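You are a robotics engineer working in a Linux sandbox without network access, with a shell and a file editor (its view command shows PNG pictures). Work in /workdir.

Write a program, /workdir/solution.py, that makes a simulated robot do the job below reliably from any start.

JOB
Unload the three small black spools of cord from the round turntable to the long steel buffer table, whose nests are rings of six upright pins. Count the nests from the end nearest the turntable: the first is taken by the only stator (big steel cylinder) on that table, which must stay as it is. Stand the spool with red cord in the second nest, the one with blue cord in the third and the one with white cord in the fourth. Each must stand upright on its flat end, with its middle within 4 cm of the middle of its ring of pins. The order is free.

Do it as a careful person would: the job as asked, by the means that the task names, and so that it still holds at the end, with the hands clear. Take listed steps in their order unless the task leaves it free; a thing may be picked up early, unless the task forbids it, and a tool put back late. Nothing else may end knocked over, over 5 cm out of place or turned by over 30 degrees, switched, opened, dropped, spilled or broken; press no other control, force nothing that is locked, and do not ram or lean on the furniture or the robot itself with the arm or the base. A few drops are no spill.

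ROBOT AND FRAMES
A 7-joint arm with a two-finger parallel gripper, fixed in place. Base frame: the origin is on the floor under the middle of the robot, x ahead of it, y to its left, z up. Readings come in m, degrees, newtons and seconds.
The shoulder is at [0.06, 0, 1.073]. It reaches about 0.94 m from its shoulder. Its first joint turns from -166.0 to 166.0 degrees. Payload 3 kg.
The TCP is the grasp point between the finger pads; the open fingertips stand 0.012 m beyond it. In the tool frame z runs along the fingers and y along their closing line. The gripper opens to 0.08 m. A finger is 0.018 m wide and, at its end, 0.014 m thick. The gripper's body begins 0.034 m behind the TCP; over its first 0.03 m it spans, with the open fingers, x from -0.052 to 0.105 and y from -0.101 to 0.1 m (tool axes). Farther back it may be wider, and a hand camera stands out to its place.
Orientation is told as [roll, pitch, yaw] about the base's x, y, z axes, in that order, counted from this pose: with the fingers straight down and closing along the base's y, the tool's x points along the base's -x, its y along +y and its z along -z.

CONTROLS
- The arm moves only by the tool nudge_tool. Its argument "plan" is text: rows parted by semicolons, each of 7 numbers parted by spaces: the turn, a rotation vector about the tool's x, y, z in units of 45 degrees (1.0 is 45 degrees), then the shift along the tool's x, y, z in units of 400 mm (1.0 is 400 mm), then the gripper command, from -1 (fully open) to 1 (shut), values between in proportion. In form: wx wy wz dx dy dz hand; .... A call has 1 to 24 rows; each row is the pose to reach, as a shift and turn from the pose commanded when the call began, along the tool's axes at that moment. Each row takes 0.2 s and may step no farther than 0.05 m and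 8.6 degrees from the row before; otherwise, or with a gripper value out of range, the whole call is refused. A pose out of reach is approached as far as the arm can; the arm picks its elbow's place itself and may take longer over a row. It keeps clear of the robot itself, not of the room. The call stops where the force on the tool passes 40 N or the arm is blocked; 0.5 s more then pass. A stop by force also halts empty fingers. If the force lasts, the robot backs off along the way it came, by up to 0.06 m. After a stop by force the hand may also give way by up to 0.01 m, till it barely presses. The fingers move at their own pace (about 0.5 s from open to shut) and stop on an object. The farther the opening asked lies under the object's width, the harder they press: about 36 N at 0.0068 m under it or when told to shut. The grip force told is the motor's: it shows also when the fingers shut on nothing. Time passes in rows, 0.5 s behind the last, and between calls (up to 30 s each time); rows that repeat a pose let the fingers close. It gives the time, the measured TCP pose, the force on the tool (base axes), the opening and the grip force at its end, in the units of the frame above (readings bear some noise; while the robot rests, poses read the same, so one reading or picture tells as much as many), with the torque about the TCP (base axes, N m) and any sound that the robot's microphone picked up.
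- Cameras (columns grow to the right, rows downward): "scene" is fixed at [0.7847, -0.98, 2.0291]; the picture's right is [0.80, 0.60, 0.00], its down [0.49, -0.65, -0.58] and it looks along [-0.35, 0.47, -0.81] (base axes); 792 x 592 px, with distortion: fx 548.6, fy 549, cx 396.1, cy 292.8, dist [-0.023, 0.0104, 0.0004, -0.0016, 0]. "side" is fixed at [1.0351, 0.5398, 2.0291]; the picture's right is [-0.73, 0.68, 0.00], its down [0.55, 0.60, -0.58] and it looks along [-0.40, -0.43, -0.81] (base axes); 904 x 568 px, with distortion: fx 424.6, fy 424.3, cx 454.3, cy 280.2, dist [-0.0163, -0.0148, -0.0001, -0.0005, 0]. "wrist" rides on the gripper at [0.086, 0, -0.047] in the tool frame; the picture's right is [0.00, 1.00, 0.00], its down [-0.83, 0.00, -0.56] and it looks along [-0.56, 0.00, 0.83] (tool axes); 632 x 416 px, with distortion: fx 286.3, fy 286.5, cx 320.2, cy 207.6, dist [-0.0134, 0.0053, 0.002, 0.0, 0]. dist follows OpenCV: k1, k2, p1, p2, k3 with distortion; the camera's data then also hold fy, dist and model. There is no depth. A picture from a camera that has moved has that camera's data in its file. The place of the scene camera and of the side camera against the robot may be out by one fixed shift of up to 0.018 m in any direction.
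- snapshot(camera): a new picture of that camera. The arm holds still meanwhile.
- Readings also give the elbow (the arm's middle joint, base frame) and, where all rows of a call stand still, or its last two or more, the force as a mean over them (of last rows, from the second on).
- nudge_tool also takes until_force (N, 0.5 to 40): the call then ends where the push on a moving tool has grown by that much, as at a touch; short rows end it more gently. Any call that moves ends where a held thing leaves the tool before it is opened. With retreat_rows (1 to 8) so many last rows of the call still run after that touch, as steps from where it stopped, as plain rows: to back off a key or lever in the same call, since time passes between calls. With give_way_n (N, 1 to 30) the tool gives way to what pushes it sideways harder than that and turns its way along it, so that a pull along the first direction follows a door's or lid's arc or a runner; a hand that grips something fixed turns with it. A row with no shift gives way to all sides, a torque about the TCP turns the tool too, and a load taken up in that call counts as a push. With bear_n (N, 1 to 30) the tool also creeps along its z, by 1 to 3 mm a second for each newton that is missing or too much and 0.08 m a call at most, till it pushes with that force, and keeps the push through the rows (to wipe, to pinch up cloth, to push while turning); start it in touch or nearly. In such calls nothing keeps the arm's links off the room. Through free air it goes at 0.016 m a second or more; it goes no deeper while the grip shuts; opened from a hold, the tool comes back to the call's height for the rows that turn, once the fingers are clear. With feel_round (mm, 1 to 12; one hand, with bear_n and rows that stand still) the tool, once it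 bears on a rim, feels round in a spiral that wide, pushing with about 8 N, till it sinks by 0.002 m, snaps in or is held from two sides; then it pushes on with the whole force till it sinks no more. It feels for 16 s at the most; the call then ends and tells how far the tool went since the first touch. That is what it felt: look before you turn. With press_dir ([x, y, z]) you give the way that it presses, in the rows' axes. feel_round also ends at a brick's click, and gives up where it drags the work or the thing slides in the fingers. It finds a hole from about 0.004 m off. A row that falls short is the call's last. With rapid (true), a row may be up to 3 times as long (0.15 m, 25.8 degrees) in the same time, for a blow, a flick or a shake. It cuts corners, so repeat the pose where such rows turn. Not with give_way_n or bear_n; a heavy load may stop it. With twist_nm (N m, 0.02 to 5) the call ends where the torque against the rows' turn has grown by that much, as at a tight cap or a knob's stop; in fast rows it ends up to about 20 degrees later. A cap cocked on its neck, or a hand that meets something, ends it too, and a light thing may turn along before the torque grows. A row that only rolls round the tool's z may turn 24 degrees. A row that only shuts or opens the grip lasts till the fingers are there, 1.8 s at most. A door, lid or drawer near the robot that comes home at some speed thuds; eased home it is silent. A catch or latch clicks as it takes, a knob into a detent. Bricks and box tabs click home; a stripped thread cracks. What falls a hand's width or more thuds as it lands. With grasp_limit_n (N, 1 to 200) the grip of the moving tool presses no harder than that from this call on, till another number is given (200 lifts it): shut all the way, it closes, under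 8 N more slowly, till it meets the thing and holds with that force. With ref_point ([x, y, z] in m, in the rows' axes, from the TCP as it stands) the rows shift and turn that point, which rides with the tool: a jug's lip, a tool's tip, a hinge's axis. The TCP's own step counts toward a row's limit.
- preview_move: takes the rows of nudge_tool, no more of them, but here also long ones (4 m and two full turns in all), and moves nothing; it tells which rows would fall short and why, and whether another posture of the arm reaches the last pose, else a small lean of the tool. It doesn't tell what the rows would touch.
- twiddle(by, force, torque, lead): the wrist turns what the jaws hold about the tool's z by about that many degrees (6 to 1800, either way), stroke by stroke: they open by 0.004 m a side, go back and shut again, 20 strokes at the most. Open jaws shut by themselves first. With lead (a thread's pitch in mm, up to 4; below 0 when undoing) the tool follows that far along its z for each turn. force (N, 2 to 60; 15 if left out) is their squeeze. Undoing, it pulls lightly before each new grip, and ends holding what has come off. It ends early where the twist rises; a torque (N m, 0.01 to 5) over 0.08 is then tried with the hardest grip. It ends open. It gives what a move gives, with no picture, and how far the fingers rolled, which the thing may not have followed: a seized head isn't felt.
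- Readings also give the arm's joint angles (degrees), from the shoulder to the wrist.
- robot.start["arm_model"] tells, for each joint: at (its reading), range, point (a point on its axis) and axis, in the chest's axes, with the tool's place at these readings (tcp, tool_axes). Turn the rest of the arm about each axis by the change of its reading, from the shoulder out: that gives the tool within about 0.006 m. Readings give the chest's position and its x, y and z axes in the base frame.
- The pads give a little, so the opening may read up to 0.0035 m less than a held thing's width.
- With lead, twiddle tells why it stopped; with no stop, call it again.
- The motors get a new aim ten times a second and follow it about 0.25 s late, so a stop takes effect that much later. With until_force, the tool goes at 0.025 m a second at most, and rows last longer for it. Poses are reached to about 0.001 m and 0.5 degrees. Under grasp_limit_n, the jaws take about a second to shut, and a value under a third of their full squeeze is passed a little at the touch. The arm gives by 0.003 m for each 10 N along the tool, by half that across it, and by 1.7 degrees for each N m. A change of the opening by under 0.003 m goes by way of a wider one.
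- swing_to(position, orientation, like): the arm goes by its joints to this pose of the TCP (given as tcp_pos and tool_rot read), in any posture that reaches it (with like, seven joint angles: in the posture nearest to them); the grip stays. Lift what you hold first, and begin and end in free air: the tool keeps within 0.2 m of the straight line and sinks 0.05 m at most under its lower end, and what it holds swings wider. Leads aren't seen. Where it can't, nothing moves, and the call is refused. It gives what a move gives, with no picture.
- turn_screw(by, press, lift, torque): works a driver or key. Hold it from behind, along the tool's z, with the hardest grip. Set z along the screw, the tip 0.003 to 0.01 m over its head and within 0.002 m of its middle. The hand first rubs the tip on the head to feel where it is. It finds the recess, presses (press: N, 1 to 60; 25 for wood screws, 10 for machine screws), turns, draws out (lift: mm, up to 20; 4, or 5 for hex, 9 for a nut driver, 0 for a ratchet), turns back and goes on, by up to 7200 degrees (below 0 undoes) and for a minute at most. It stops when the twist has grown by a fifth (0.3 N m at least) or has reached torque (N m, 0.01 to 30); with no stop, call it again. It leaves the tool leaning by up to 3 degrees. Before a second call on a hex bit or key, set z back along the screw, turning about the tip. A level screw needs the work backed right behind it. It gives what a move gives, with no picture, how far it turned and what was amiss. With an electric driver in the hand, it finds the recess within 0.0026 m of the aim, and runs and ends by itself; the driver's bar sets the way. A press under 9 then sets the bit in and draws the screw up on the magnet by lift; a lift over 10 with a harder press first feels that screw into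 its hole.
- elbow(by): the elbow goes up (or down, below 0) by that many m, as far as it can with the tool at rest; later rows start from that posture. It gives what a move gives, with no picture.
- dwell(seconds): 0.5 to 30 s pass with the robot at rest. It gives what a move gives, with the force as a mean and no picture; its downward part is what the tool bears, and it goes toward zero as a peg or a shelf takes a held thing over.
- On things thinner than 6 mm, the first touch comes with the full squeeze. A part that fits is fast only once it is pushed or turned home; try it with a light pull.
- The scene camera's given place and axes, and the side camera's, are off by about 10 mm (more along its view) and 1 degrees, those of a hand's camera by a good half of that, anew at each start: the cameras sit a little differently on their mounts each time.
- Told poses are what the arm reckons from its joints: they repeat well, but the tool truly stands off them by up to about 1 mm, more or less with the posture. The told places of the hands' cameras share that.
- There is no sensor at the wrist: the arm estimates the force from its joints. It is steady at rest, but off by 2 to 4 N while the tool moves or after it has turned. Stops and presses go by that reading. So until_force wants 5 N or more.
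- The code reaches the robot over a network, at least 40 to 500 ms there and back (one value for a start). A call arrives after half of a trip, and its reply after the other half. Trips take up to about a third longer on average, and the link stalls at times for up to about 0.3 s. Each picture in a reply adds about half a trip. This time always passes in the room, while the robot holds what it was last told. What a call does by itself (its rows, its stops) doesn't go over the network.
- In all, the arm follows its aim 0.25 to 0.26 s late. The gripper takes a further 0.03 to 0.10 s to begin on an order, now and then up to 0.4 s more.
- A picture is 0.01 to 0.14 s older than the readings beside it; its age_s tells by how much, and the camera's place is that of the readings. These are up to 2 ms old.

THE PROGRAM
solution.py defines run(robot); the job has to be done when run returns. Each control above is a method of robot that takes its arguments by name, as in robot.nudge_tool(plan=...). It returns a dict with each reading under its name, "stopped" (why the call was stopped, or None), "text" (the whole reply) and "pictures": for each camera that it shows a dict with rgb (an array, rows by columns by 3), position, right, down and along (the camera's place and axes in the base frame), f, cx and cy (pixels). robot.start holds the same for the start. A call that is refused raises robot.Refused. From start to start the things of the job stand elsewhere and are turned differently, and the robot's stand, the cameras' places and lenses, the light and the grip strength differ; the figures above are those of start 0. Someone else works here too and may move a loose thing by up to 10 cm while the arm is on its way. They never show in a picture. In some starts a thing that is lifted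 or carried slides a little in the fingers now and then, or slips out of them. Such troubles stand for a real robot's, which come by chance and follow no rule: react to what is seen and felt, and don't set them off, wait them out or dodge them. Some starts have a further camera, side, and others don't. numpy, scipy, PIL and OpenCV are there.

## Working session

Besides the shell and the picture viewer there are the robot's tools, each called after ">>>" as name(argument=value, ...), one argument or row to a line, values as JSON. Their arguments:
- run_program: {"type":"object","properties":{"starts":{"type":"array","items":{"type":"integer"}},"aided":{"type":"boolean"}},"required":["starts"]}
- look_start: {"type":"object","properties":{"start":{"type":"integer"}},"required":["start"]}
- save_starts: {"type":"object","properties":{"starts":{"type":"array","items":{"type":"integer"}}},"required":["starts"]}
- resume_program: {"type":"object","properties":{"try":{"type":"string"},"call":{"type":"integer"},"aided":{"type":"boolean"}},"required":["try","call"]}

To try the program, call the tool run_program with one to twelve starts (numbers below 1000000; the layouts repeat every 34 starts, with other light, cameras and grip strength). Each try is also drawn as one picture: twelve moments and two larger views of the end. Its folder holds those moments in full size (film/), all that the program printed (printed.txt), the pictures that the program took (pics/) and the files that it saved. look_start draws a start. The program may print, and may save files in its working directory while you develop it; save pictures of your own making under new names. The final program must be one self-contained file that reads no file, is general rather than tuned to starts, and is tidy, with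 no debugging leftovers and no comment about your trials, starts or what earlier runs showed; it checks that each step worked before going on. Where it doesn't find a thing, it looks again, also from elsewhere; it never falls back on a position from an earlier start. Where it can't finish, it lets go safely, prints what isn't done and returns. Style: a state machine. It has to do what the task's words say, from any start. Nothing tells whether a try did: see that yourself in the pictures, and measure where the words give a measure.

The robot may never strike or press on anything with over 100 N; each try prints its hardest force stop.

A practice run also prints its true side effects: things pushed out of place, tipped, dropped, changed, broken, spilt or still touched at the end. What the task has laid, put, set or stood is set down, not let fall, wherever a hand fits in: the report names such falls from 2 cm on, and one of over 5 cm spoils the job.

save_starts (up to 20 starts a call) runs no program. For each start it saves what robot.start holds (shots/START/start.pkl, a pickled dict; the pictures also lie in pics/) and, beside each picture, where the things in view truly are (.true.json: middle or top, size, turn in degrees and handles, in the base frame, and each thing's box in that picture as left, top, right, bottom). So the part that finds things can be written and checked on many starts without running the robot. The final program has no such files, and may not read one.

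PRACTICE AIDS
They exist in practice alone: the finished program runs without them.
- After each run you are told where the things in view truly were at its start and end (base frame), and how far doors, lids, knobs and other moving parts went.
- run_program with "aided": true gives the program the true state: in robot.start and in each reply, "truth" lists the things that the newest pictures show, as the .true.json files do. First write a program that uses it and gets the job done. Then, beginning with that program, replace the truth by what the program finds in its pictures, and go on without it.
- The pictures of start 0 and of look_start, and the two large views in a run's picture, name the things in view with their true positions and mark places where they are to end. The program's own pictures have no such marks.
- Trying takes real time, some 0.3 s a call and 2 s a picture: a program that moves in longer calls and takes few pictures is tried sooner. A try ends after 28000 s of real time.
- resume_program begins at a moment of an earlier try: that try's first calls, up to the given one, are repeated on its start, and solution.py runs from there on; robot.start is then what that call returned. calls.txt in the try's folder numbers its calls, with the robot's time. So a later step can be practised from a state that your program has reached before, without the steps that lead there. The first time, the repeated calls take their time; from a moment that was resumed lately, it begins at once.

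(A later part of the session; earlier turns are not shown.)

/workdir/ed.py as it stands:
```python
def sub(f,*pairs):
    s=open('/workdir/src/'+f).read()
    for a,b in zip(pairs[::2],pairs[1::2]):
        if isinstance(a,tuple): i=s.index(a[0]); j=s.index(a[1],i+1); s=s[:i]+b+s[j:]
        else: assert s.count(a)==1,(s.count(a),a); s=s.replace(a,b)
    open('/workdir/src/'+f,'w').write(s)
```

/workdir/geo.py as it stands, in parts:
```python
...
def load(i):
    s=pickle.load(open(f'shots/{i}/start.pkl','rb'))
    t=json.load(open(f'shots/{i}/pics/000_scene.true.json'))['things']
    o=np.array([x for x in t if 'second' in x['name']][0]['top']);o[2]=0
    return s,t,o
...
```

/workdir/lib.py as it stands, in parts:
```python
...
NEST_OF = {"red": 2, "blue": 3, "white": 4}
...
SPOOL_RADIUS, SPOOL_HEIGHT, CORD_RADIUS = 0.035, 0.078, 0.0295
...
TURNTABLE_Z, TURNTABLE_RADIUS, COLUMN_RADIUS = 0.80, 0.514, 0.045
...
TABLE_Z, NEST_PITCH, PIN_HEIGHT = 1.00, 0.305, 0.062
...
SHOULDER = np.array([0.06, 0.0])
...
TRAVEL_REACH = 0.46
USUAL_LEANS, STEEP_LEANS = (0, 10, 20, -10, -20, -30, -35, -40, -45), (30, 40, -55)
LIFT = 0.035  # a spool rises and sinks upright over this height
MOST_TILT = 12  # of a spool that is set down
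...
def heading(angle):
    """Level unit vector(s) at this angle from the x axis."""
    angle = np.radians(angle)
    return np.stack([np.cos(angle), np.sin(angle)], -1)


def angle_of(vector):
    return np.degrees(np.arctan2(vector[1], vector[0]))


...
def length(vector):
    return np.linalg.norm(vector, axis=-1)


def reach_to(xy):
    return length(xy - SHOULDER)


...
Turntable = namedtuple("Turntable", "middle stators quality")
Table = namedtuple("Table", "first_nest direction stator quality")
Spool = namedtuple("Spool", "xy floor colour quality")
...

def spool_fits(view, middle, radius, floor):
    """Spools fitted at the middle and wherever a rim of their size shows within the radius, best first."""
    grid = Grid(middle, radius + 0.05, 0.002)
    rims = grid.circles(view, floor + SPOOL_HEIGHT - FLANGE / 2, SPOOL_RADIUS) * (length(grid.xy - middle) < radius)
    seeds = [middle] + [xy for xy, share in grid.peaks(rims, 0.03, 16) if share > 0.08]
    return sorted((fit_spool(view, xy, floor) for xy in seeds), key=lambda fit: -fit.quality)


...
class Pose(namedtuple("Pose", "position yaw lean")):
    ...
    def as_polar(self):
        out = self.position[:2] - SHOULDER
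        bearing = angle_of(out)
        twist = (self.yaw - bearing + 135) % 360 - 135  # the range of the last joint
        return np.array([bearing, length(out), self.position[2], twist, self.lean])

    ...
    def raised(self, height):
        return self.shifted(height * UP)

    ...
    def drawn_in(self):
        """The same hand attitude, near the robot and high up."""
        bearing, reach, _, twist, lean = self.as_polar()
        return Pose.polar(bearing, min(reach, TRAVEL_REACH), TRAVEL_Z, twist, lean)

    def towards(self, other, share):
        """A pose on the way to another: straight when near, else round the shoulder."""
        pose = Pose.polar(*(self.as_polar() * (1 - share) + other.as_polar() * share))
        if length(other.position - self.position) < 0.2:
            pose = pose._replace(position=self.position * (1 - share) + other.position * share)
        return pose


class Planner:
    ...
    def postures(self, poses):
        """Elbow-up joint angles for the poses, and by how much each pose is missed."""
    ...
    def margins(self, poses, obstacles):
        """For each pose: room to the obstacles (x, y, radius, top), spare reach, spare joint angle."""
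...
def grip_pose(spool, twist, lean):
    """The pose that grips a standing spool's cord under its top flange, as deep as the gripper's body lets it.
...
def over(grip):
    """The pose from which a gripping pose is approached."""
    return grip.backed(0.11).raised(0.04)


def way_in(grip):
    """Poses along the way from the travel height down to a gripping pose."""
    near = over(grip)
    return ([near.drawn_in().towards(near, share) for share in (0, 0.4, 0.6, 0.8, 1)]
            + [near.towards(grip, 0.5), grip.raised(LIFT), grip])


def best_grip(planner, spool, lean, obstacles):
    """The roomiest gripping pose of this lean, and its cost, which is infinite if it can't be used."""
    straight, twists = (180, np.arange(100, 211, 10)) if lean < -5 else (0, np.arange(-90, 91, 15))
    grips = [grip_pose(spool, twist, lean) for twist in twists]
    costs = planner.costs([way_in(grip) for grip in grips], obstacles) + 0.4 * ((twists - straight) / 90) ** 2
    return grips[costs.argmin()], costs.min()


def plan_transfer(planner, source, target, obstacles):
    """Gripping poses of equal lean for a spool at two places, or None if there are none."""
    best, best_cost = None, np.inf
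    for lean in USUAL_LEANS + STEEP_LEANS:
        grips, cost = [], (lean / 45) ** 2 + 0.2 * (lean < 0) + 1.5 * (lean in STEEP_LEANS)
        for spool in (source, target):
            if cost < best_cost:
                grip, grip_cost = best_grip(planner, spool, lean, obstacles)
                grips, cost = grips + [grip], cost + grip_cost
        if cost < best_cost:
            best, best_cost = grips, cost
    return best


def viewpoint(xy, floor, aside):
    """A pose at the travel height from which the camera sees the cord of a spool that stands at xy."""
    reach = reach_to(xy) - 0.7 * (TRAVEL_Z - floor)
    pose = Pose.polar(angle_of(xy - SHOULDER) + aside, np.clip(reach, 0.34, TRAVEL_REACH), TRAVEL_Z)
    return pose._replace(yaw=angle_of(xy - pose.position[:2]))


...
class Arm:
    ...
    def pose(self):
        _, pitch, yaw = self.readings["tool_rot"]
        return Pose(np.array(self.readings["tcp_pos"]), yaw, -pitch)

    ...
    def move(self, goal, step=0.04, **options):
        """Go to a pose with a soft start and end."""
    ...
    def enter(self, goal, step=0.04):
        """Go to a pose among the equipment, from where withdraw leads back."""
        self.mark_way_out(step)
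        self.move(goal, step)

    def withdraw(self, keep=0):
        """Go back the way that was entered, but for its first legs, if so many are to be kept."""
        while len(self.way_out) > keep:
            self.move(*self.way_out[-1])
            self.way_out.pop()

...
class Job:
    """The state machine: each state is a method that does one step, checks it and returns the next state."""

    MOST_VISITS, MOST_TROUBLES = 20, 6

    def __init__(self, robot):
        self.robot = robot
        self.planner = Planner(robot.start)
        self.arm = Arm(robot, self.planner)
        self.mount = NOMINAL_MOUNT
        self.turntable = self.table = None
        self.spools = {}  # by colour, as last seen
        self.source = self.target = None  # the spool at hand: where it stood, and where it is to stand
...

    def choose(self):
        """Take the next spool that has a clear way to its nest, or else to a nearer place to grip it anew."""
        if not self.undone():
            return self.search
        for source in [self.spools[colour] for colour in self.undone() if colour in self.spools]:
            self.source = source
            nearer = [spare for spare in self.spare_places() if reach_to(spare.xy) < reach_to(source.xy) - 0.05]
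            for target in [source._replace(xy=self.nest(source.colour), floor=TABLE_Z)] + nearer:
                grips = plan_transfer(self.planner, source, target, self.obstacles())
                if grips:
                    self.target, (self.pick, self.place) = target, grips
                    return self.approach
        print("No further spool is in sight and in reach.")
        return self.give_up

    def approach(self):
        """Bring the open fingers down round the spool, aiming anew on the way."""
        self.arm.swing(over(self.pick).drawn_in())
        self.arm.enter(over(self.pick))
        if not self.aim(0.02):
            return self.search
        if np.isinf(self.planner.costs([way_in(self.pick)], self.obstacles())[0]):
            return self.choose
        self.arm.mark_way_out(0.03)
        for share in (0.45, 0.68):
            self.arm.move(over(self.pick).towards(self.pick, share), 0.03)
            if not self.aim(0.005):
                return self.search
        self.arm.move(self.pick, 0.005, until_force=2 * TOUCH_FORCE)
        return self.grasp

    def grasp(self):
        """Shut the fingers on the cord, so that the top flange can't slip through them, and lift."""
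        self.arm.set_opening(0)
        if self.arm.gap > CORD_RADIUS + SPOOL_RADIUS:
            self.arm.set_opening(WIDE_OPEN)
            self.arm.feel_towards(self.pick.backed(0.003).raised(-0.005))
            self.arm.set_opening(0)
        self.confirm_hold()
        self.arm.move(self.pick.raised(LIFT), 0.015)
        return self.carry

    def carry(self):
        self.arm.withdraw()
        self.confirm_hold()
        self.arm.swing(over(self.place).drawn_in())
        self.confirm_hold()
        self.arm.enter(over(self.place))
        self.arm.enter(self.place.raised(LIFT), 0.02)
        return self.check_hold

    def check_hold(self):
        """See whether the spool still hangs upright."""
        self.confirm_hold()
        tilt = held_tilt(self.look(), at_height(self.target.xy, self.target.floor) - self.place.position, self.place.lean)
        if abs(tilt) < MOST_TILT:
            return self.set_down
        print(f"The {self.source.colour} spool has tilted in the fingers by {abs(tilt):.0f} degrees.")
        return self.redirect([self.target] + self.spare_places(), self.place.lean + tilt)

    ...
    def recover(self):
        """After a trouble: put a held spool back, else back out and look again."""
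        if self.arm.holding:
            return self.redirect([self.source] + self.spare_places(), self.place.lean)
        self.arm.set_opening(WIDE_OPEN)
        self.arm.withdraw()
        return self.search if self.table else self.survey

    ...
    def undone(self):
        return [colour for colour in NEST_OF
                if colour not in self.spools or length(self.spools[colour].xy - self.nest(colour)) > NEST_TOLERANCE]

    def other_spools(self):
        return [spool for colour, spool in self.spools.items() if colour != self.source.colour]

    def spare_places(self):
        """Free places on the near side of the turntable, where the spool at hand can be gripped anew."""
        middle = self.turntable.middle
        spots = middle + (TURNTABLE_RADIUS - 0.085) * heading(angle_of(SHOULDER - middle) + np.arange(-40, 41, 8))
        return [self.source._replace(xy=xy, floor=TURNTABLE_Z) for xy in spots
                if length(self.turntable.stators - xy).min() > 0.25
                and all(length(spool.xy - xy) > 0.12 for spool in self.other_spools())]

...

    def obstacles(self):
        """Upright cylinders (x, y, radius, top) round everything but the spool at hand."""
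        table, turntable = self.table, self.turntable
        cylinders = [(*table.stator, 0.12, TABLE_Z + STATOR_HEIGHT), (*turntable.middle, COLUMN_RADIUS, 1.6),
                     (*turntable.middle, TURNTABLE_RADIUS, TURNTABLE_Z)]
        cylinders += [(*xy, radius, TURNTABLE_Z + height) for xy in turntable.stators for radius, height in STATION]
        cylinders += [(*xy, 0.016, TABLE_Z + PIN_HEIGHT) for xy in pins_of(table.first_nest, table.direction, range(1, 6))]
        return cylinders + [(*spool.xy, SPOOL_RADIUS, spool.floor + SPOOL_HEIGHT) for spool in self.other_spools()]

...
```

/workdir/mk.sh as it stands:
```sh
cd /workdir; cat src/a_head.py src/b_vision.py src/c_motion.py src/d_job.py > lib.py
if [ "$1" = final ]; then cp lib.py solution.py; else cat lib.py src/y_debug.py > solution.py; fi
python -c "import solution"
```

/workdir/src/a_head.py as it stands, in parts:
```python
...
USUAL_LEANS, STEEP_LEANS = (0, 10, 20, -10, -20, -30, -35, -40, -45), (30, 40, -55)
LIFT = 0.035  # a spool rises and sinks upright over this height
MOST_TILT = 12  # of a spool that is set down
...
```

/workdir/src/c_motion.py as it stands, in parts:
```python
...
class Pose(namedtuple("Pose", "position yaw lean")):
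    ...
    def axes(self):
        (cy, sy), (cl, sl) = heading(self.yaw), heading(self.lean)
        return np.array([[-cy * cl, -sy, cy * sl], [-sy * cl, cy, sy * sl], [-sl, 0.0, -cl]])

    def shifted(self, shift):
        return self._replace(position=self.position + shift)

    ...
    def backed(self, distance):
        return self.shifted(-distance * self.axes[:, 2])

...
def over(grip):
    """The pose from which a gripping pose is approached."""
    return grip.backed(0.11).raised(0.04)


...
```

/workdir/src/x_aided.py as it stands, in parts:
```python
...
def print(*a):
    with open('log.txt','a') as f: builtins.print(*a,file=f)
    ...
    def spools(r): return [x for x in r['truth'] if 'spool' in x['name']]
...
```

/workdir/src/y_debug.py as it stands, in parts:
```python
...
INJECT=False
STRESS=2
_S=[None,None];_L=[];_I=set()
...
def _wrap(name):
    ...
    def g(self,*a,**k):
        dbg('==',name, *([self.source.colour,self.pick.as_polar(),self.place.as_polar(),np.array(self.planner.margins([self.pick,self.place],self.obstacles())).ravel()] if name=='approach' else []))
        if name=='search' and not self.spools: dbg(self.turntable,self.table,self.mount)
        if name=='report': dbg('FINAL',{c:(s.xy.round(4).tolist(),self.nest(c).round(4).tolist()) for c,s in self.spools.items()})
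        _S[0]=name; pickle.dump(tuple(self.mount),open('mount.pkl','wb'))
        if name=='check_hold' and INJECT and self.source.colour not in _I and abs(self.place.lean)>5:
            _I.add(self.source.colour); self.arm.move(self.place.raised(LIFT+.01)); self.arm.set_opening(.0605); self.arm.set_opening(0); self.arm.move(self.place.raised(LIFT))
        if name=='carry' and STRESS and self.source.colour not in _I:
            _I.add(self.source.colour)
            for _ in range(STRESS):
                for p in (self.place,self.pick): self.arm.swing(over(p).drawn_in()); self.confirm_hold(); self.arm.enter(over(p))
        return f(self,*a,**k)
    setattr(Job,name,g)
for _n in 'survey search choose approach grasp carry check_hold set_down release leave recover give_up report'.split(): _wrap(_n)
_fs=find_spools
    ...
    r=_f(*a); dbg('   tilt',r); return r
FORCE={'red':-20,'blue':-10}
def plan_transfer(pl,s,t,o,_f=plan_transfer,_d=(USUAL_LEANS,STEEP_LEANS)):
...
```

>>> run_program(
  starts=[93,1028,74,77,80,84],
  aided=true,
)

```text
start 93: the program ran to its end; ended at 332 s after 167 calls; force stops 0; side effects: spool tipped; picture: runs/016_start93/film.png
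truly, at the start (base frame, m): lacing cord spool middle [0.48, 0.638, 0.839], turned 138.0 degrees; buffer table second nest top [0.489, -0.263, 1.0], turned 45.0 degrees; lacing cord spool middle [0.236, 0.74, 0.839], turned 143.0 degrees; buffer table third nest top [0.274, -0.479, 1.0], turned 45.0 degrees; lacing cord spool middle [0.51, 0.74, 0.839], turned -34.0 degrees; buffer table fourth nest top [0.058, -0.694, 1.0], turned 45.0 degrees; stator middle [0.622, 0.007, 1.152], turned 177.0 degrees
truly, at the end (base frame, m): lacing cord spool middle [0.489, -0.259, 1.039], turned 81.0 degrees; buffer table second nest top [0.489, -0.263, 1.0], turned 45.0 degrees; lacing cord spool middle [0.269, -0.48, 1.039], turned 6.0 degrees; buffer table third nest top [0.274, -0.479, 1.0], turned 45.0 degrees; lacing cord spool middle [0.39, 0.659, 0.835], turned -74.0 degrees; buffer table fourth nest top [0.058, -0.694, 1.0], turned 45.0 degrees; stator middle [0.622, 0.007, 1.152], turned 177.0 degrees
truly, parts that move: rotary table turns from 0 (shut) to 360 (open) degrees: 0 at the start, 0 to 0 on the way, -0 at the end
The red spool is not where it was seen; looking again.
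carry: stopped in row 15: the held thing left the tool; the commanded pose is now the measured one
No further spool is in sight and in reach.
Not done: the white spool was not seen standing in nest 4.

start 1028: the program ran to its end; ended at 360 s after 187 calls; force stops 0; side effects: spool tipped; spool on the floor; picture: runs/016_start1028/film.png
truly, at the start (base frame, m): lacing cord spool middle [0.429, 0.686, 0.839], turned 135.0 degrees; buffer table second nest top [0.454, -0.228, 1.0], turned 45.0 degrees; lacing cord spool middle [0.151, 0.793, 0.839], turned -78.0 degrees; buffer table third nest top [0.238, -0.443, 1.0], turned 45.0 degrees; lacing cord spool middle [0.478, 0.803, 0.839], turned 162.0 degrees; buffer table fourth nest top [0.022, -0.659, 1.0], turned 45.0 degrees; stator middle [0.632, -0.078, 1.152], turned -101.0 degrees
truly, at the end (base frame, m): lacing cord spool middle [0.457, -0.222, 1.039], turned -70.0 degrees; buffer table second nest top [0.454, -0.228, 1.0], turned 45.0 degrees; lacing cord spool middle [0.243, -0.446, 1.039], turned 88.0 degrees; buffer table third nest top [0.238, -0.443, 1.0], turned 45.0 degrees; lacing cord spool middle [3.388, -1.844, 0.035], turned 151.0 degrees; buffer table fourth nest top [0.022, -0.659, 1.0], turned 45.0 degrees; stator middle [0.632, -0.078, 1.152], turned -101.0 degrees
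truly, parts that move: rotary table turns from 0 (shut) to 360 (open) degrees: 0 at the start, 0 to 0 on the way, -0 at the end
The red spool has tilted in the fingers by 18 degrees.
carry: stopped in row 9: the held thing left the tool; the commanded pose is now the measured one
No further spool is in sight and in reach.
Not done: the white spool was not seen standing in nest 4.

start 74: the program ran to its end; ended at 340 s after 154 calls; force stops 0; side effects: none; picture: runs/016_start74/film.png
truly, at the start (base frame, m): lacing cord spool middle [0.411, 0.514, 0.839], turned 89.0 degrees; buffer table second nest top [0.419, -0.263, 1.0], turned 45.0 degrees; lacing cord spool middle [0.084, 0.781, 0.839], turned 120.0 degrees; buffer table third nest top [0.203, -0.479, 1.0], turned 45.0 degrees; lacing cord spool middle [0.435, 0.776, 0.839], turned -156.0 degrees; buffer table fourth nest top [-0.013, -0.694, 1.0], turned 45.0 degrees; stator middle [0.634, -0.047, 1.152], turned 33.0 degrees
truly, at the end (base frame, m): lacing cord spool middle [0.423, -0.263, 1.039], turned 54.0 degrees; buffer table second nest top [0.419, -0.263, 1.0], turned 45.0 degrees; lacing cord spool middle [0.202, -0.476, 1.039], turned -81.0 degrees; buffer table third nest top [0.203, -0.479, 1.0], turned 45.0 degrees; lacing cord spool middle [-0.021, -0.699, 1.039], turned 31.0 degrees; buffer table fourth nest top [-0.013, -0.694, 1.0], turned 45.0 degrees; stator middle [0.634, -0.047, 1.152], turned 33.0 degrees
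truly, parts that move: rotary table turns from 0 (shut) to 360 (open) degrees: 0 at the start, 0 to 0 on the way, -0 at the end
Done: all three spools stand in their nests.

start 77: the program ran to its end; ended at 340 s after 161 calls; force stops 0; side effects: none; picture: runs/016_start77/film.png
truly, at the start (base frame, m): lacing cord spool middle [0.369, 0.591, 0.839], turned -108.0 degrees; buffer table second nest top [0.454, -0.157, 1.0], turned 45.0 degrees; lacing cord spool middle [0.232, 0.672, 0.839], turned -165.0 degrees; buffer table third nest top [0.238, -0.373, 1.0], turned 45.0 degrees; lacing cord spool middle [0.38, 0.78, 0.839], turned -148.0 degrees; buffer table fourth nest top [0.023, -0.588, 1.0], turned 45.0 degrees; stator middle [0.67, 0.059, 1.152], turned 33.0 degrees
truly, at the end (base frame, m): lacing cord spool middle [0.451, -0.153, 1.039], turned 25.0 degrees; buffer table second nest top [0.454, -0.157, 1.0], turned 45.0 degrees; lacing cord spool middle [0.239, -0.37, 1.039], turned 5.0 degrees; buffer table third nest top [0.238, -0.373, 1.0], turned 45.0 degrees; lacing cord spool middle [0.023, -0.584, 1.039], turned 61.0 degrees; buffer table fourth nest top [0.023, -0.588, 1.0], turned 45.0 degrees; stator middle [0.67, 0.059, 1.152], turned 33.0 degrees
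truly, parts that move: rotary table turns from 0 (shut) to 360 (open) degrees: 0 at the start, 0 to 0 on the way, 0 at the end
The red spool has tilted in the fingers by 18 degrees.
Done: all three spools stand in their nests.

start 80: the program ran to its end; ended at 457 s after 202 calls; force stops 0; side effects: spool tipped; spool on the floor; spool was dropped, not set down; picture: runs/016_start80/film.png
truly, at the start (base frame, m): lacing cord spool middle [0.431, 0.559, 0.839], turned 45.0 degrees; buffer table second nest top [0.454, -0.298, 1.0], turned 45.0 degrees; lacing cord spool middle [0.242, 0.667, 0.839], turned -36.0 degrees; buffer table third nest top [0.238, -0.514, 1.0], turned 45.0 degrees; lacing cord spool middle [0.468, 0.718, 0.839], turned 47.0 degrees; buffer table fourth nest top [0.022, -0.73, 1.0], turned 45.0 degrees; stator middle [0.725, -0.183, 1.152], turned -132.0 degrees
truly, at the end (base frame, m): lacing cord spool middle [0.306, -0.039, 0.035], turned -112.0 degrees; buffer table second nest top [0.454, -0.298, 1.0], turned 45.0 degrees; lacing cord spool middle [0.24, -0.511, 1.039], turned 172.0 degrees; buffer table third nest top [0.238, -0.514, 1.0], turned 45.0 degrees; lacing cord spool middle [0.022, -0.727, 1.039], turned -88.0 degrees; buffer table fourth nest top [0.022, -0.73, 1.0], turned 45.0 degrees; stator middle [0.725, -0.183, 1.152], turned -132.0 degrees
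truly, parts that move: rotary table turns from 0 (shut) to 360 (open) degrees: 0 at the start, 0 to 0 on the way, 0 at the end
carry: stopped in row 11: the held thing left the tool; the commanded pose is now the measured one
The blue spool is not where it was seen; looking again.
The white spool has tilted in the fingers by 12 degrees.
No further spool is in sight and in reach.
Not done: the red spool was not seen standing in nest 2.

start 84: the program ran to its end; ended at 348 s after 161 calls; force stops 0; side effects: none; picture: runs/016_start84/film.png
truly, at the start (base frame, m): lacing cord spool middle [0.454, 0.472, 0.839], turned 45.0 degrees; buffer table second nest top [0.419, -0.263, 1.0], turned 45.0 degrees; lacing cord spool middle [0.146, 0.757, 0.839], turned -23.0 degrees; buffer table third nest top [0.203, -0.479, 1.0], turned 45.0 degrees; lacing cord spool middle [0.433, 0.771, 0.839], turned -40.0 degrees; buffer table fourth nest top [-0.013, -0.694, 1.0], turned 45.0 degrees; stator middle [0.701, 0.039, 1.152], turned 33.0 degrees
truly, at the end (base frame, m): lacing cord spool middle [0.421, -0.267, 1.039], turned -34.0 degrees; buffer table second nest top [0.419, -0.263, 1.0], turned 45.0 degrees; lacing cord spool middle [0.212, -0.486, 1.039], turned -135.0 degrees; buffer table third nest top [0.203, -0.479, 1.0], turned 45.0 degrees; lacing cord spool middle [-0.008, -0.697, 1.039], turned -161.0 degrees; buffer table fourth nest top [-0.013, -0.694, 1.0], turned 45.0 degrees; stator middle [0.701, 0.039, 1.152], turned 33.0 degrees
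truly, parts that move: rotary table turns from 0 (shut) to 360 (open) degrees: 0 at the start, 0 to 0 on the way, -0 at the end
Done: all three spools stand in their nests.
```

```bash
cd /workdir && python ana.py 'runs/016*' | sed 's/@z[0-9.]*//g; s/SLIDE/S/g'
```

```text
016_start74 r L-20 r27/28 S9,t19 S0,t3 tilt4 b L-10 r28/31 w L-30 r20/25 S3,t12 tilt12
016_start77 r L-20 r43/29 S8,t18 tilt18 S2,t0 b L-10 r41/30 w L-20 r43/30
016_start80 r L-20 r23/27 S8,t16 S6,t20 S1,t24 S4,t30 RECOVER b L-10 r41/31 a:q0.23 b L0 r41/27 S13,t0 w L-20 r27/30 S7,t15 tilt12 S0,t0 GIVE_UP
016_start84 r L-20 r16/28 S9,t15 S0,t11 tilt11 b L-10 r25/31 S13,t10 tilt10 w L-30 r25/25 S3,t10 S1,t2 S0,t11 tilt11
016_start93 r L-20 r9/27 a:q0.31 r L0 r41/27 b L-10 r27/28 S13,t6 S0,t10 tilt10 w L-40 r33/25 S1,t6 RECOVER GIVE_UP
016_start1028 r L-20 r27/25 S8,t15 tilt18 S1,t2 b L-10 r28/29 S12,t6 tilt6 w L-45 r28/23 S1,t4 RECOVER GIVE_UP
```

```bash
cd /workdir && cp -r src src_v1 && python - <<'E'
from ed import sub
sub('y_debug.py',"STRESS=2","STRESS=0","FORCE={'red':-20,'blue':-10}","FORCE={}",
 ("def plan_transfer(pl","def spool_fits("),"""def plan_transfer(pl,s,t,o,_f=plan_transfer,_d=LEANS):
    global LEANS
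    LEANS=(FORCE[s.colour],) if s.colour in FORCE else _d
    return _f(pl,s,t,o)
""","        _S[0]=name;","        if name=='grasp': FORCE.pop(self.source.colour,0)\n        _S[0]=name;",
"grasp carry check","grasp shift carry check")
sub('a_head.py',"USUAL_LEANS, STEEP_LEANS = (0, 10, 20, -10, -20, -30, -35, -40, -45), (30, 40, -55)\n",
"""LEANS = (0, 10, -10, 20, -20, -30, -35, -40, -45, 30, 40, -55)
FIRM_LEAN = 10  # up to this lean, a spool that slides in the fingers stays hanging by its flange
""")
sub('c_motion.py',("def best_grip(","def viewpoint("),'''def can_shift(planner, start, grip, obstacles):
    """Whether the direct way from a pose to just over a gripping pose is short, and clear for hand and spool."""
    if length(grip.position - start.position) > 0.4:
        return False
    way = [start.towards(grip.raised(LIFT), share) for share in np.linspace(0.05, 1, 20)]
    tcps, obstacles = np.array([[pose.position] for pose in way]), np.array(obstacles)
    beside = length(tcps[..., :2] - obstacles[:, :2]) - obstacles[:, 2] > SPOOL_RADIUS + 0.01
    above = tcps[..., 2] - obstacles[:, 3] > SPOOL_HEIGHT - 0.01
    return (beside | above).all() and np.isfinite(planner.costs([way], obstacles)[0])


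def best_grip(planner, spool, lean, obstacles, like=None):
    """The roomiest gripping pose of this lean, and its cost, which is infinite if it can't be used.

    Among equals it is the one that is twisted least, or most like the given pose.
    """
    straight, twists = (180, np.arange(100, 211, 10)) if lean < -5 else (0, np.arange(-90, 91, 15))
    grips = [grip_pose(spool, twist, lean) for twist in twists]
    costs = planner.costs([way_in(grip) for grip in grips], obstacles)
    costs += 0.4 * ((twists - (like.as_polar()[3] if like else straight)) / 90) ** 2
    return grips[costs.argmin()], costs.min()


Transfer = namedtuple("Transfer", "cost target pick place")


def plan_transfer(planner, source, target, obstacles):
    """The best gripping poses of equal lean for a spool at two places; the cost is infinite if there are none."""
    best = Transfer(np.inf, target, None, None)
    for lean in LEANS:
        cost = (lean / 45) ** 2 + 0.2 * (lean < 0) + 1.5 * (not -45 <= lean <= 20)
        if cost >= best.cost:
            continue
        pick, pick_cost = best_grip(planner, source, lean, obstacles)
        if cost + pick_cost >= best.cost:
            continue
        place, place_cost = best_grip(planner, target, lean, obstacles, like=pick)
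        may_fall_far = abs(lean) > FIRM_LEAN and not can_shift(planner, pick.raised(LIFT), place, obstacles)
        cost += pick_cost + place_cost + 10 * may_fall_far
        if cost < best.cost:
            best = Transfer(cost, target, pick, place)
    return best


''',
'''    def withdraw(self, keep=0):''','''    def cross_to(self, grip):
        """Go directly to just over another gripping pose, and take that one's way out from there."""
        self.enter(grip.raised(LIFT), 0.025)
        self.way_out = [(over(grip).drawn_in(), 0.04), (over(grip), 0.02)]

    def withdraw(self, keep=0):''')
sub('d_job.py',("    def choose(self):","    def approach(self):"),'''    def choose(self):
        """Take the nearest spool that can be moved: to its nest, or first to where it can be gripped better."""
        if not self.undone():
            return self.search
        waiting = [spool for colour, spool in self.spools.items() if colour in self.undone()]
        for source in sorted(waiting, key=lambda spool: reach_to(spool.xy)):
            self.source = source
            cost, self.target, self.pick, self.place = self.next_transfer()
            if np.isfinite(cost):
                return self.approach
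        print("No further spool is in sight and in reach.")
        return self.give_up

''',
'''        self.arm.move(self.pick.raised(LIFT), 0.015)
        return self.carry

    def carry(self):
''','''        self.arm.move(self.pick.raised(LIFT), 0.015)
        return self.transport()

    def shift(self):
        """Take the spool to a place nearby, low over the surface."""
        self.arm.cross_to(self.place)
        return self.check_hold

    def carry(self):
        """Take the spool to its place by way of the travel height."""
''',
("    def spare_places(self):","    def obstacles(self):"),'''    def spare_place(self):
        """The best free place on the near side of the turntable for gripping the spool at hand anew."""
        middle, obstacles = self.turntable.middle, self.obstacles()
        spots = [middle + radius * heading(angle_of(SHOULDER - middle) + angle)
                 for radius, angle in product((0.3, 0.36, 0.42), range(-40, 41, 8))]
        places = [self.source._replace(xy=xy, floor=TURNTABLE_Z) for xy in spots
                  if length(self.turntable.stators - xy).min() > 0.25
                  and all(length(spool.xy - xy) > 0.12 for spool in self.other_spools())]
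        return min(places, default=self.source, key=lambda place: (
            best_grip(self.planner, place, 0, obstacles)[1] + 3 * length(place.xy - self.source.xy)))

    def next_transfer(self):
        """The transfer of the spool at hand to its nest, or the first of two if those are safer."""
        obstacles, nest = self.obstacles(), self.source._replace(xy=self.nest(self.source.colour), floor=TABLE_Z)
        direct = plan_transfer(self.planner, self.source, nest, obstacles)
        if direct.cost < self.REGRIP_COST:
            return direct
        spare = self.spare_place()
        first = plan_transfer(self.planner, self.source, spare, obstacles)
        second = plan_transfer(self.planner, spare, nest, obstacles)
        return first if first.cost + self.REGRIP_COST + second.cost < direct.cost else direct

    def transport(self):
        """The state that takes the held spool to over its place."""
        return self.shift if can_shift(self.planner, self.arm.pose, self.place, self.obstacles()) else self.carry

    def redirect(self, target, lean):
        """Send the held spool, which is upright at this lean, to this target, or else to a spare place."""
        self.target = target
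        self.place, cost = best_grip(self.planner, target, lean, self.obstacles(), like=self.arm.pose)
        if np.isinf(cost):
            self.target = self.spare_place()
            self.place, cost = best_grip(self.planner, self.target, lean, self.obstacles(), like=self.arm.pose)
        return self.transport() if np.isfinite(cost) else self.give_up

''',
"self.redirect([self.target] + self.spare_places(), ","self.redirect(self.target, ",
"self.redirect([self.source] + self.spare_places(), ","self.redirect(self.source, ",
"    MOST_VISITS, MOST_TROUBLES = 20, 6\n","    MOST_VISITS, MOST_TROUBLES = 24, 6\n    REGRIP_COST = 1.0\n")
E
sh mk.sh; cat > tplan4.py <<'E'
from lib import *
import geo,time,sys
from multiprocessing import Pool
def job(k):
    s,T,o=geo.load(k); o=o[:2]; eu,ev=heading(45),heading(135)
    room=lambda u,v:o+u*eu+v*ev
    class R: start=s
    J=Job(R); tc=room(.897,.728)
    J.turntable=Turntable(tc,tc+.295*heading([46,166,286]),1)
    J.table=Table(room(.305,0),45.,np.array([x for x in T if x['name']=='stator'][0]['centre'][:2]),1)
    J.spools={c:Spool(np.array(x['centre'][:2]),.8,c,1) for c,x in zip(NEST_OF,[x for x in T if 'spool' in x['name']])}
    return J
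def sim(J):
    out=''; t=time.process_time()
    for n in range(10):
        if not J.undone(): break
        if J.choose()!=J.approach: out+=' FAIL'; break
        ob=J.obstacles(); low=can_shift(J.planner,J.pick.raised(LIFT),J.place,ob)
        m=[J.planner.margins(way_in(g),ob) for g in (J.pick,J.place)]
        out+=' | %s%d %d/%d'%(J.source.colour[0],J.pick.lean,m[0][0].min()*1e3,m[1][0].min()*1e3)
        if min(m[0][1].min(),m[1][1].min())<.01: out+=' R%d/%d'%(m[0][1].min()*1e3,m[1][1].min()*1e3)
        if J.target.floor<.9: out+=' %s%d:%d'%('s' if low else 'HIGH',length(J.target.xy-J.source.xy)*100,J.planner.margins([J.pick.raised(LIFT).towards(J.place.raised(LIFT),x) for x in np.linspace(0,1,20)],ob)[0].min()*1e3)
        elif abs(J.pick.lean)>10: out+=' STEEP'
        J.spools[J.source.colour]=J.target
    return out+' %.0fs'%(time.process_time()-t)
def one(k): return '%d'%k+sim(job(k))
if __name__=='__main__':
    with Pool(4) as p: print('\n'.join(p.map(one,range(34))))
E
nproc; OMP_NUM_THREADS=1 python tplan4.py
```

```text
2
0 | b-10 41/24 | r20 27/43 s6:34 | r-10 40/25 | w-40 23/19 STEEP 17s
1 | b0 40/27 | r0 40/28 | w-20 26/29 STEEP 7s
2 | b0 40/27 | r20 23/43 s7:23 | r0 40/28 | w20 23/43 s15:24 | w-10 41/31 11s
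3 | b0 40/27 | r0 40/26 | w-35 23/49 s14:23 | w-10 41/29 7s
4 | b0 40/28 | r0 34/29 | w-45 6/21 STEEP 7s
5 | r20 26/43 s7:26 | r0 40/27 | b-10 34/31 | w-30 38/47 s9:66 | w-10 41/38 10s
6 | r0 35/28 | b-10 28/30 | w-30 22/47 s14:22 | w-10 41/35 10s
7 | r0 23/27 | b0 40/28 | w-10 34/38 5s
8 | r-10 24/24 | b-10 26/29 | w-45 17/49 R9/107 s14:17 | w-10 41/35 13s
9 | r0 40/28 | b0 40/27 | w20 43/43 s8:54 | w0 40/27 7s
10 | r0 40/27 | b-10 27/29 | w-30 33/47 s10:34 | w-10 41/35 9s
11 | b0 40/28 | r0 33/28 | w-20 27/29 STEEP 7s
12 | r0 32/28 | b0 40/27 | w20 27/43 s13:33 | w-10 41/33 9s
13 | b0 40/27 | r20 24/43 s7:24 | r0 40/26 | w-30 12/47 s16:12 | w-10 41/31 11s
14 | r0 40/27 | b0 40/29 | w20 41/43 s7:43 | w-10 41/35 7s
15 | b0 40/27 | r-10 41/21 | w-10 31/33 8s
16 | r0 24/27 | b0 33/26 | w-30 21/47 s14:21 | w-10 41/35 10s
17 | b0 40/28 | r10 41/14 | w-30 16/25 STEEP 10s
18 | r0 26/27 | w20 43/43 s8:69 | w0 40/27 | b20 30/43 s8:49 | b0 40/27 13s
19 | b0 40/28 | r20 24/43 s7:24 | r0 40/20 | w20 22/43 s17:22 | w-20 43/29 STEEP 19s
20 | b-10 33/31 | r0 39/28 | w-30 20/47 s15:20 | w-10 41/31 7s
21 | b0 40/28 | r20 27/43 s6:33 | r0 40/25 | w-20 29/29 STEEP 11s
22 | r0 34/28 | b0 40/28 | w-30 23/47 s15:24 | w0 40/28 7s
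23 | b0 40/27 | r10 40/23 | w-35 23/49 s14:23 | w-10 41/29 9s
24 | b0 40/28 | r-10 35/20 | w-20 27/29 STEEP 9s
25 | b0 37/28 | r10 25/24 | w-40 33/49 s12:37 | w-10 41/38 9s
26 | b0 40/28 | r0 26/27 | w-20 43/29 STEEP 8s
27 | r20 22/43 s10:22 | r0 40/28 | b20 27/43 s12:50 | b0 40/28 | w-30 33/47 s14:41 | w0 40/28 13s
28 | b0 40/29 | r0 40/27 | w-40 31/49 s12:31 | w-10 41/35 7s
29 | b0 40/27 | r0 33/28 | w20 27/43 s13:36 | w-10 41/33 7s
30 | r10 28/21 | b-10 27/30 | w20 33/43 s7:62 | w-10 41/35 12s
31 | r0 33/28 | b0 40/28 | w-20 22/29 STEEP 6s
32 | b0 40/29 | r0 28/26 | w20 40/43 s6:44 | w-10 41/35 8s
33 | r0 30/27 | b0 40/29 | w20 40/43 s6:43 | w-10 41/35 6s
```

```bash
cd /workdir && python - <<'E'
from tplan4 import *
print(sorted({round(float(reach_to(job(k).nest('white'))),3) for k in range(34)}))
J=job(0); J.source=J.spools['white']; ob=J.obstacles(); n=Spool(J.nest('white'),1.,'white',1); print(J.planner.span)
for lean,tw in((0,0),(0,90),(10,0),(15,0),(20,0),(-5,180),(-10,180),(-12,180),(-15,180),(-10,150),(-20,180)):
    print(lean,tw,J.planner.margins(way_in(grip_pose(n,tw,lean)),ob)[1][3:], np.degrees(J.planner.postures([grip_pose(n,tw,lean)])[0][0]).round())
print(np.degrees(J.planner.limits).T)
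E
```

```text
[0.59, 0.623, 0.628, 0.66, 0.694, 0.698, 0.73, 0.801, 0.889]
0.7193409758595919
0 0 [-0.4126 -0.5793 -0.4766 -0.4648 -0.4293] [-79.  96.   0.  14.  -0. 130.  -0.]
0 90 [-0.4129 -0.579  -0.4771 -0.4652 -0.4293] [-79.  96.   0.  14.  -0. 131. -90.]
10 0 [-0.0929 -0.3758 -0.1779 -0.2415 -0.2387] [-79.  88.   0.  14.   0. 106.  -0.]
15 0 [-0.0104 -0.1544 -0.075  -0.0877 -0.1308] [-79.  84.   0.  14.   0.  93.  -0.]
20 0 [ 0.0159 -0.0624 -0.046  -0.0343 -0.0254] [-79.  79.   0.  14.   0.  81.  -0.]
-5 180 [-0.2518 -0.5049 -0.3283 -0.3635 -0.298 ] [ -79.   88.    0.   14.   -0.  119. -180.]
-10 180 [-0.0927 -0.3755 -0.1779 -0.2412 -0.2386] [ -79.   88.    0.   14.    0.  106. -180.]
-12 180 [-0.0246 -0.1981 -0.1443 -0.1668 -0.1529] [ -79.   53.    0.   42.    0.   66. -180.]
-15 180 [-0.0104 -0.1544 -0.0748 -0.0875 -0.1307] [ -79.   84.    0.   14.    0.   92. -180.]
-10 150 [-0.1477 -0.4391 -0.1939 -0.2192 -0.2559] [ -77.   88.    0.   14.   -5.  111. -151.]
-20 180 [ 0.016  -0.0623 -0.0461 -0.0343 -0.0254] [ -79.   79.    0.   14.    0.   81. -180.]
[[-164.  -99. -164.    6. -164.  -33. -209.]
 [ 164.   99.  164.  174.  164.  179.  119.]]
```

```bash
cd /workdir && python - <<'E'
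from tplan4 import *
print({k:round(float(reach_to(job(k).nest('white'))),2) for k in range(34) if reach_to(job(k).nest('white'))>.75})
J=job(1); J.source=J.spools['white']; ob=J.obstacles(); n=Spool(J.nest('white'),1.,'white',1)
for lean,tw in((0,0),(10,0),(15,0),(20,0),(-5,180),(-10,180),(-12,180),(-15,180),(-20,180)):
    print(lean,tw,J.planner.margins(way_in(grip_pose(n,tw,lean)),ob)[1][3:], np.degrees(J.planner.postures([grip_pose(n,tw,lean).raised(LIFT)])[0][0]).round())
J=job(0); J.source=J.spools['white']; ob=J.obstacles(); n=Spool(J.nest('white'),1.,'white',1)
for lean,tw in((-25,180),(-30,180),(-35,180),(-40,180)):
    print(lean,tw,J.planner.margins(way_in(grip_pose(n,tw,lean)),ob)[1][3:])
E
```

```text
{0: 0.89, 1: 0.8, 4: 0.8, 11: 0.8, 17: 0.8, 19: 0.8, 21: 0.8, 24: 0.8, 26: 0.8, 31: 0.8}
0 0 [-0.0346 -0.2665 -0.0685 -0.0324 -0.078 ] [-93.  72.   0.  14.   0. 106.  -0.]
10 0 [ 0.0235 -0.0149  0.008   0.0113  0.0206] [-93.  47.   0.  47.   0.  75.  -0.]
15 0 [0.0504 0.0168 0.0319 0.0301 0.0391] [-93.  41.   0.  60.   0.  64.  -0.]
20 0 [0.0766 0.0446 0.0546 0.0477 0.0563] [-93.  36.   0.  69.   0.  55.  -0.]
-5 180 [-0.0028 -0.1223 -0.0583 -0.0078  0.0014] [ -93.   62.    0.   21.    0.   92. -180.]
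-10 180 [ 0.0234 -0.0153  0.0079  0.0112  0.0205] [ -93.   47.    0.   47.    0.   75. -180.]
-12 180 [ 0.0342 -0.      0.0176  0.0189  0.028 ] [ -93.   44.    0.   53.    0.   71. -180.]
-15 180 [0.0504 0.0168 0.0318 0.0301 0.039 ] [ -93.   41.    0.   60.    0.   64. -180.]
-20 180 [0.0765 0.0446 0.0545 0.0476 0.0563] [ -93.   36.    0.   69.    0.   55. -180.]
-25 180 [ 0.0418 -0.0079 -0.0065 -0.1362 -0.0321]
-30 180 [ 0.0671  0.0184  0.0139 -0.0043  0.002 ]
-35 180 [0.0917 0.0437 0.0334 0.0095 0.0157]
-40 180 [0.1171 0.0699 0.0534 0.0244 0.0299]
```

```bash
cd /workdir && python - <<'E'
from ed import sub
sub('c_motion.py','''    """The pose from which a gripping pose is approached."""
    return grip.backed(0.11).raised(0.04)
''','''    """The pose from which a gripping pose is approached: above it and, if it leans, well behind it."""
    slant = grip._replace(lean=np.sign(grip.lean) * max(abs(grip.lean), 25))
    return grip.shifted(-0.11 * slant.axes[:, 2]).raised(0.04)
''',
'''        may_fall_far = abs(lean) > FIRM_LEAN and not can_shift(planner, pick.raised(LIFT), place, obstacles)
        cost += pick_cost + place_cost + 10 * may_fall_far
''','''        cost += pick_cost + place_cost
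        if abs(lean) > FIRM_LEAN:
            fall_cost = 0.5 if can_shift(planner, pick.raised(LIFT), place, obstacles) else 10
            cost += fall_cost * (1 + (abs(lean) > CENTRED_LEAN))
''')
sub('a_head.py',"LIFT = 0.035","CENTRED_LEAN = 35  # up to this lean, the pads reach the spool's axis\nLIFT = 0.035")
sub('d_job.py',"REGRIP_COST = 1.0","REGRIP_COST = 1.5")
E
sh mk.sh; sed -i 's/Pool(4)/Pool(2)/' tplan4.py; OMP_NUM_THREADS=1 python tplan4.py
```

```text
0 | b-10 41/30 | r10 24/10 | w-35 19/22 R3/9 STEEP 10s
1 | b0 40/27 | r0 40/28 | w-10 26/31 R39/8 6s
2 | b0 40/27 | r10 13/17 | w20 23/43 s15:24 | w-10 41/31 10s
3 | b0 40/27 | r0 40/26 | w-35 23/49 s14:23 | w-10 41/36 7s
4 | b0 40/28 | r0 34/29 | w-45 6/49 s20:6 | w-10 41/24 9s
5 | r10 16/15 | b-10 34/31 | w-30 38/47 s9:66 | w-10 41/38 9s
6 | r0 35/28 | b-10 28/30 | w-30 22/47 s14:22 | w-10 41/35 7s
7 | r0 23/27 | b0 40/28 | w-10 34/38 5s
8 | r-10 24/24 | b-10 26/29 | w-45 17/49 R9/107 s14:17 | w-10 41/35 12s
9 | r0 40/28 | b0 40/27 | w20 43/43 s8:54 | w0 40/27 6s
10 | r0 40/27 | b-10 27/29 | w-30 33/47 s10:34 | w-10 41/35 7s
11 | b0 40/28 | r0 33/28 | w-10 20/31 R47/9 7s
12 | r0 32/28 | b0 40/27 | w-10 25/36 R7/22 6s
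13 | b0 40/27 | r10 13/17 | w-30 12/47 s16:12 | w-10 41/31 10s
14 | r0 40/27 | b0 40/29 | w20 38/43 s7:42 | w-10 41/35 7s
15 | b0 40/27 | r-10 41/21 | w-10 31/36 6s
16 | r0 24/27 | b0 33/26 | w-30 21/47 s14:21 | w-10 41/35 7s
17 | b0 40/28 | r10 41/14 | w-30 16/47 s18:16 | w-10 41/24 13s
18 | r0 26/27 | w-10 37/36 R8/61 | b20 30/43 s8:49 | b0 40/27 10s
19 | b0 40/28 | r10 13/16 | w20 22/43 s17:22 | w-10 41/24 13s
20 | b-10 33/31 | r0 39/28 | w-30 20/47 s15:20 | w-10 41/31 7s
21 | b0 40/28 | r0 12/25 | w-10 27/24 9s
22 | r0 34/28 | b0 40/28 | w-30 23/47 s15:24 | w0 40/28 7s
23 | b0 40/27 | r10 40/23 | w-35 23/49 s14:23 | w-10 41/36 9s
24 | b0 40/28 | r-10 35/20 | w10 29/20 R39/9 9s
25 | b0 37/28 | r10 25/24 | w-35 33/49 s12:37 | w-10 41/38 9s
26 | b0 40/28 | r0 26/27 | w-10 41/26 5s
27 | r10 12/20 | b20 27/43 s12:50 | b0 40/28 | w-30 33/47 s14:41 | w0 40/28 15s
28 | b0 40/29 | r0 40/27 | w-35 30/49 s12:30 | w-10 41/35 7s
29 | b0 40/27 | r0 33/28 | w-10 22/36 R5/22 6s
30 | r10 28/21 | b-10 27/30 | w20 33/43 s7:62 | w-10 41/35 9s
31 | r0 33/28 | b0 40/28 | w10 22/23 6s
32 | b0 40/29 | r0 28/26 | w-10 36/30 R8/82 8s
33 | r0 30/27 | b0 40/29 | w-10 36/30 R7/82 7s
```

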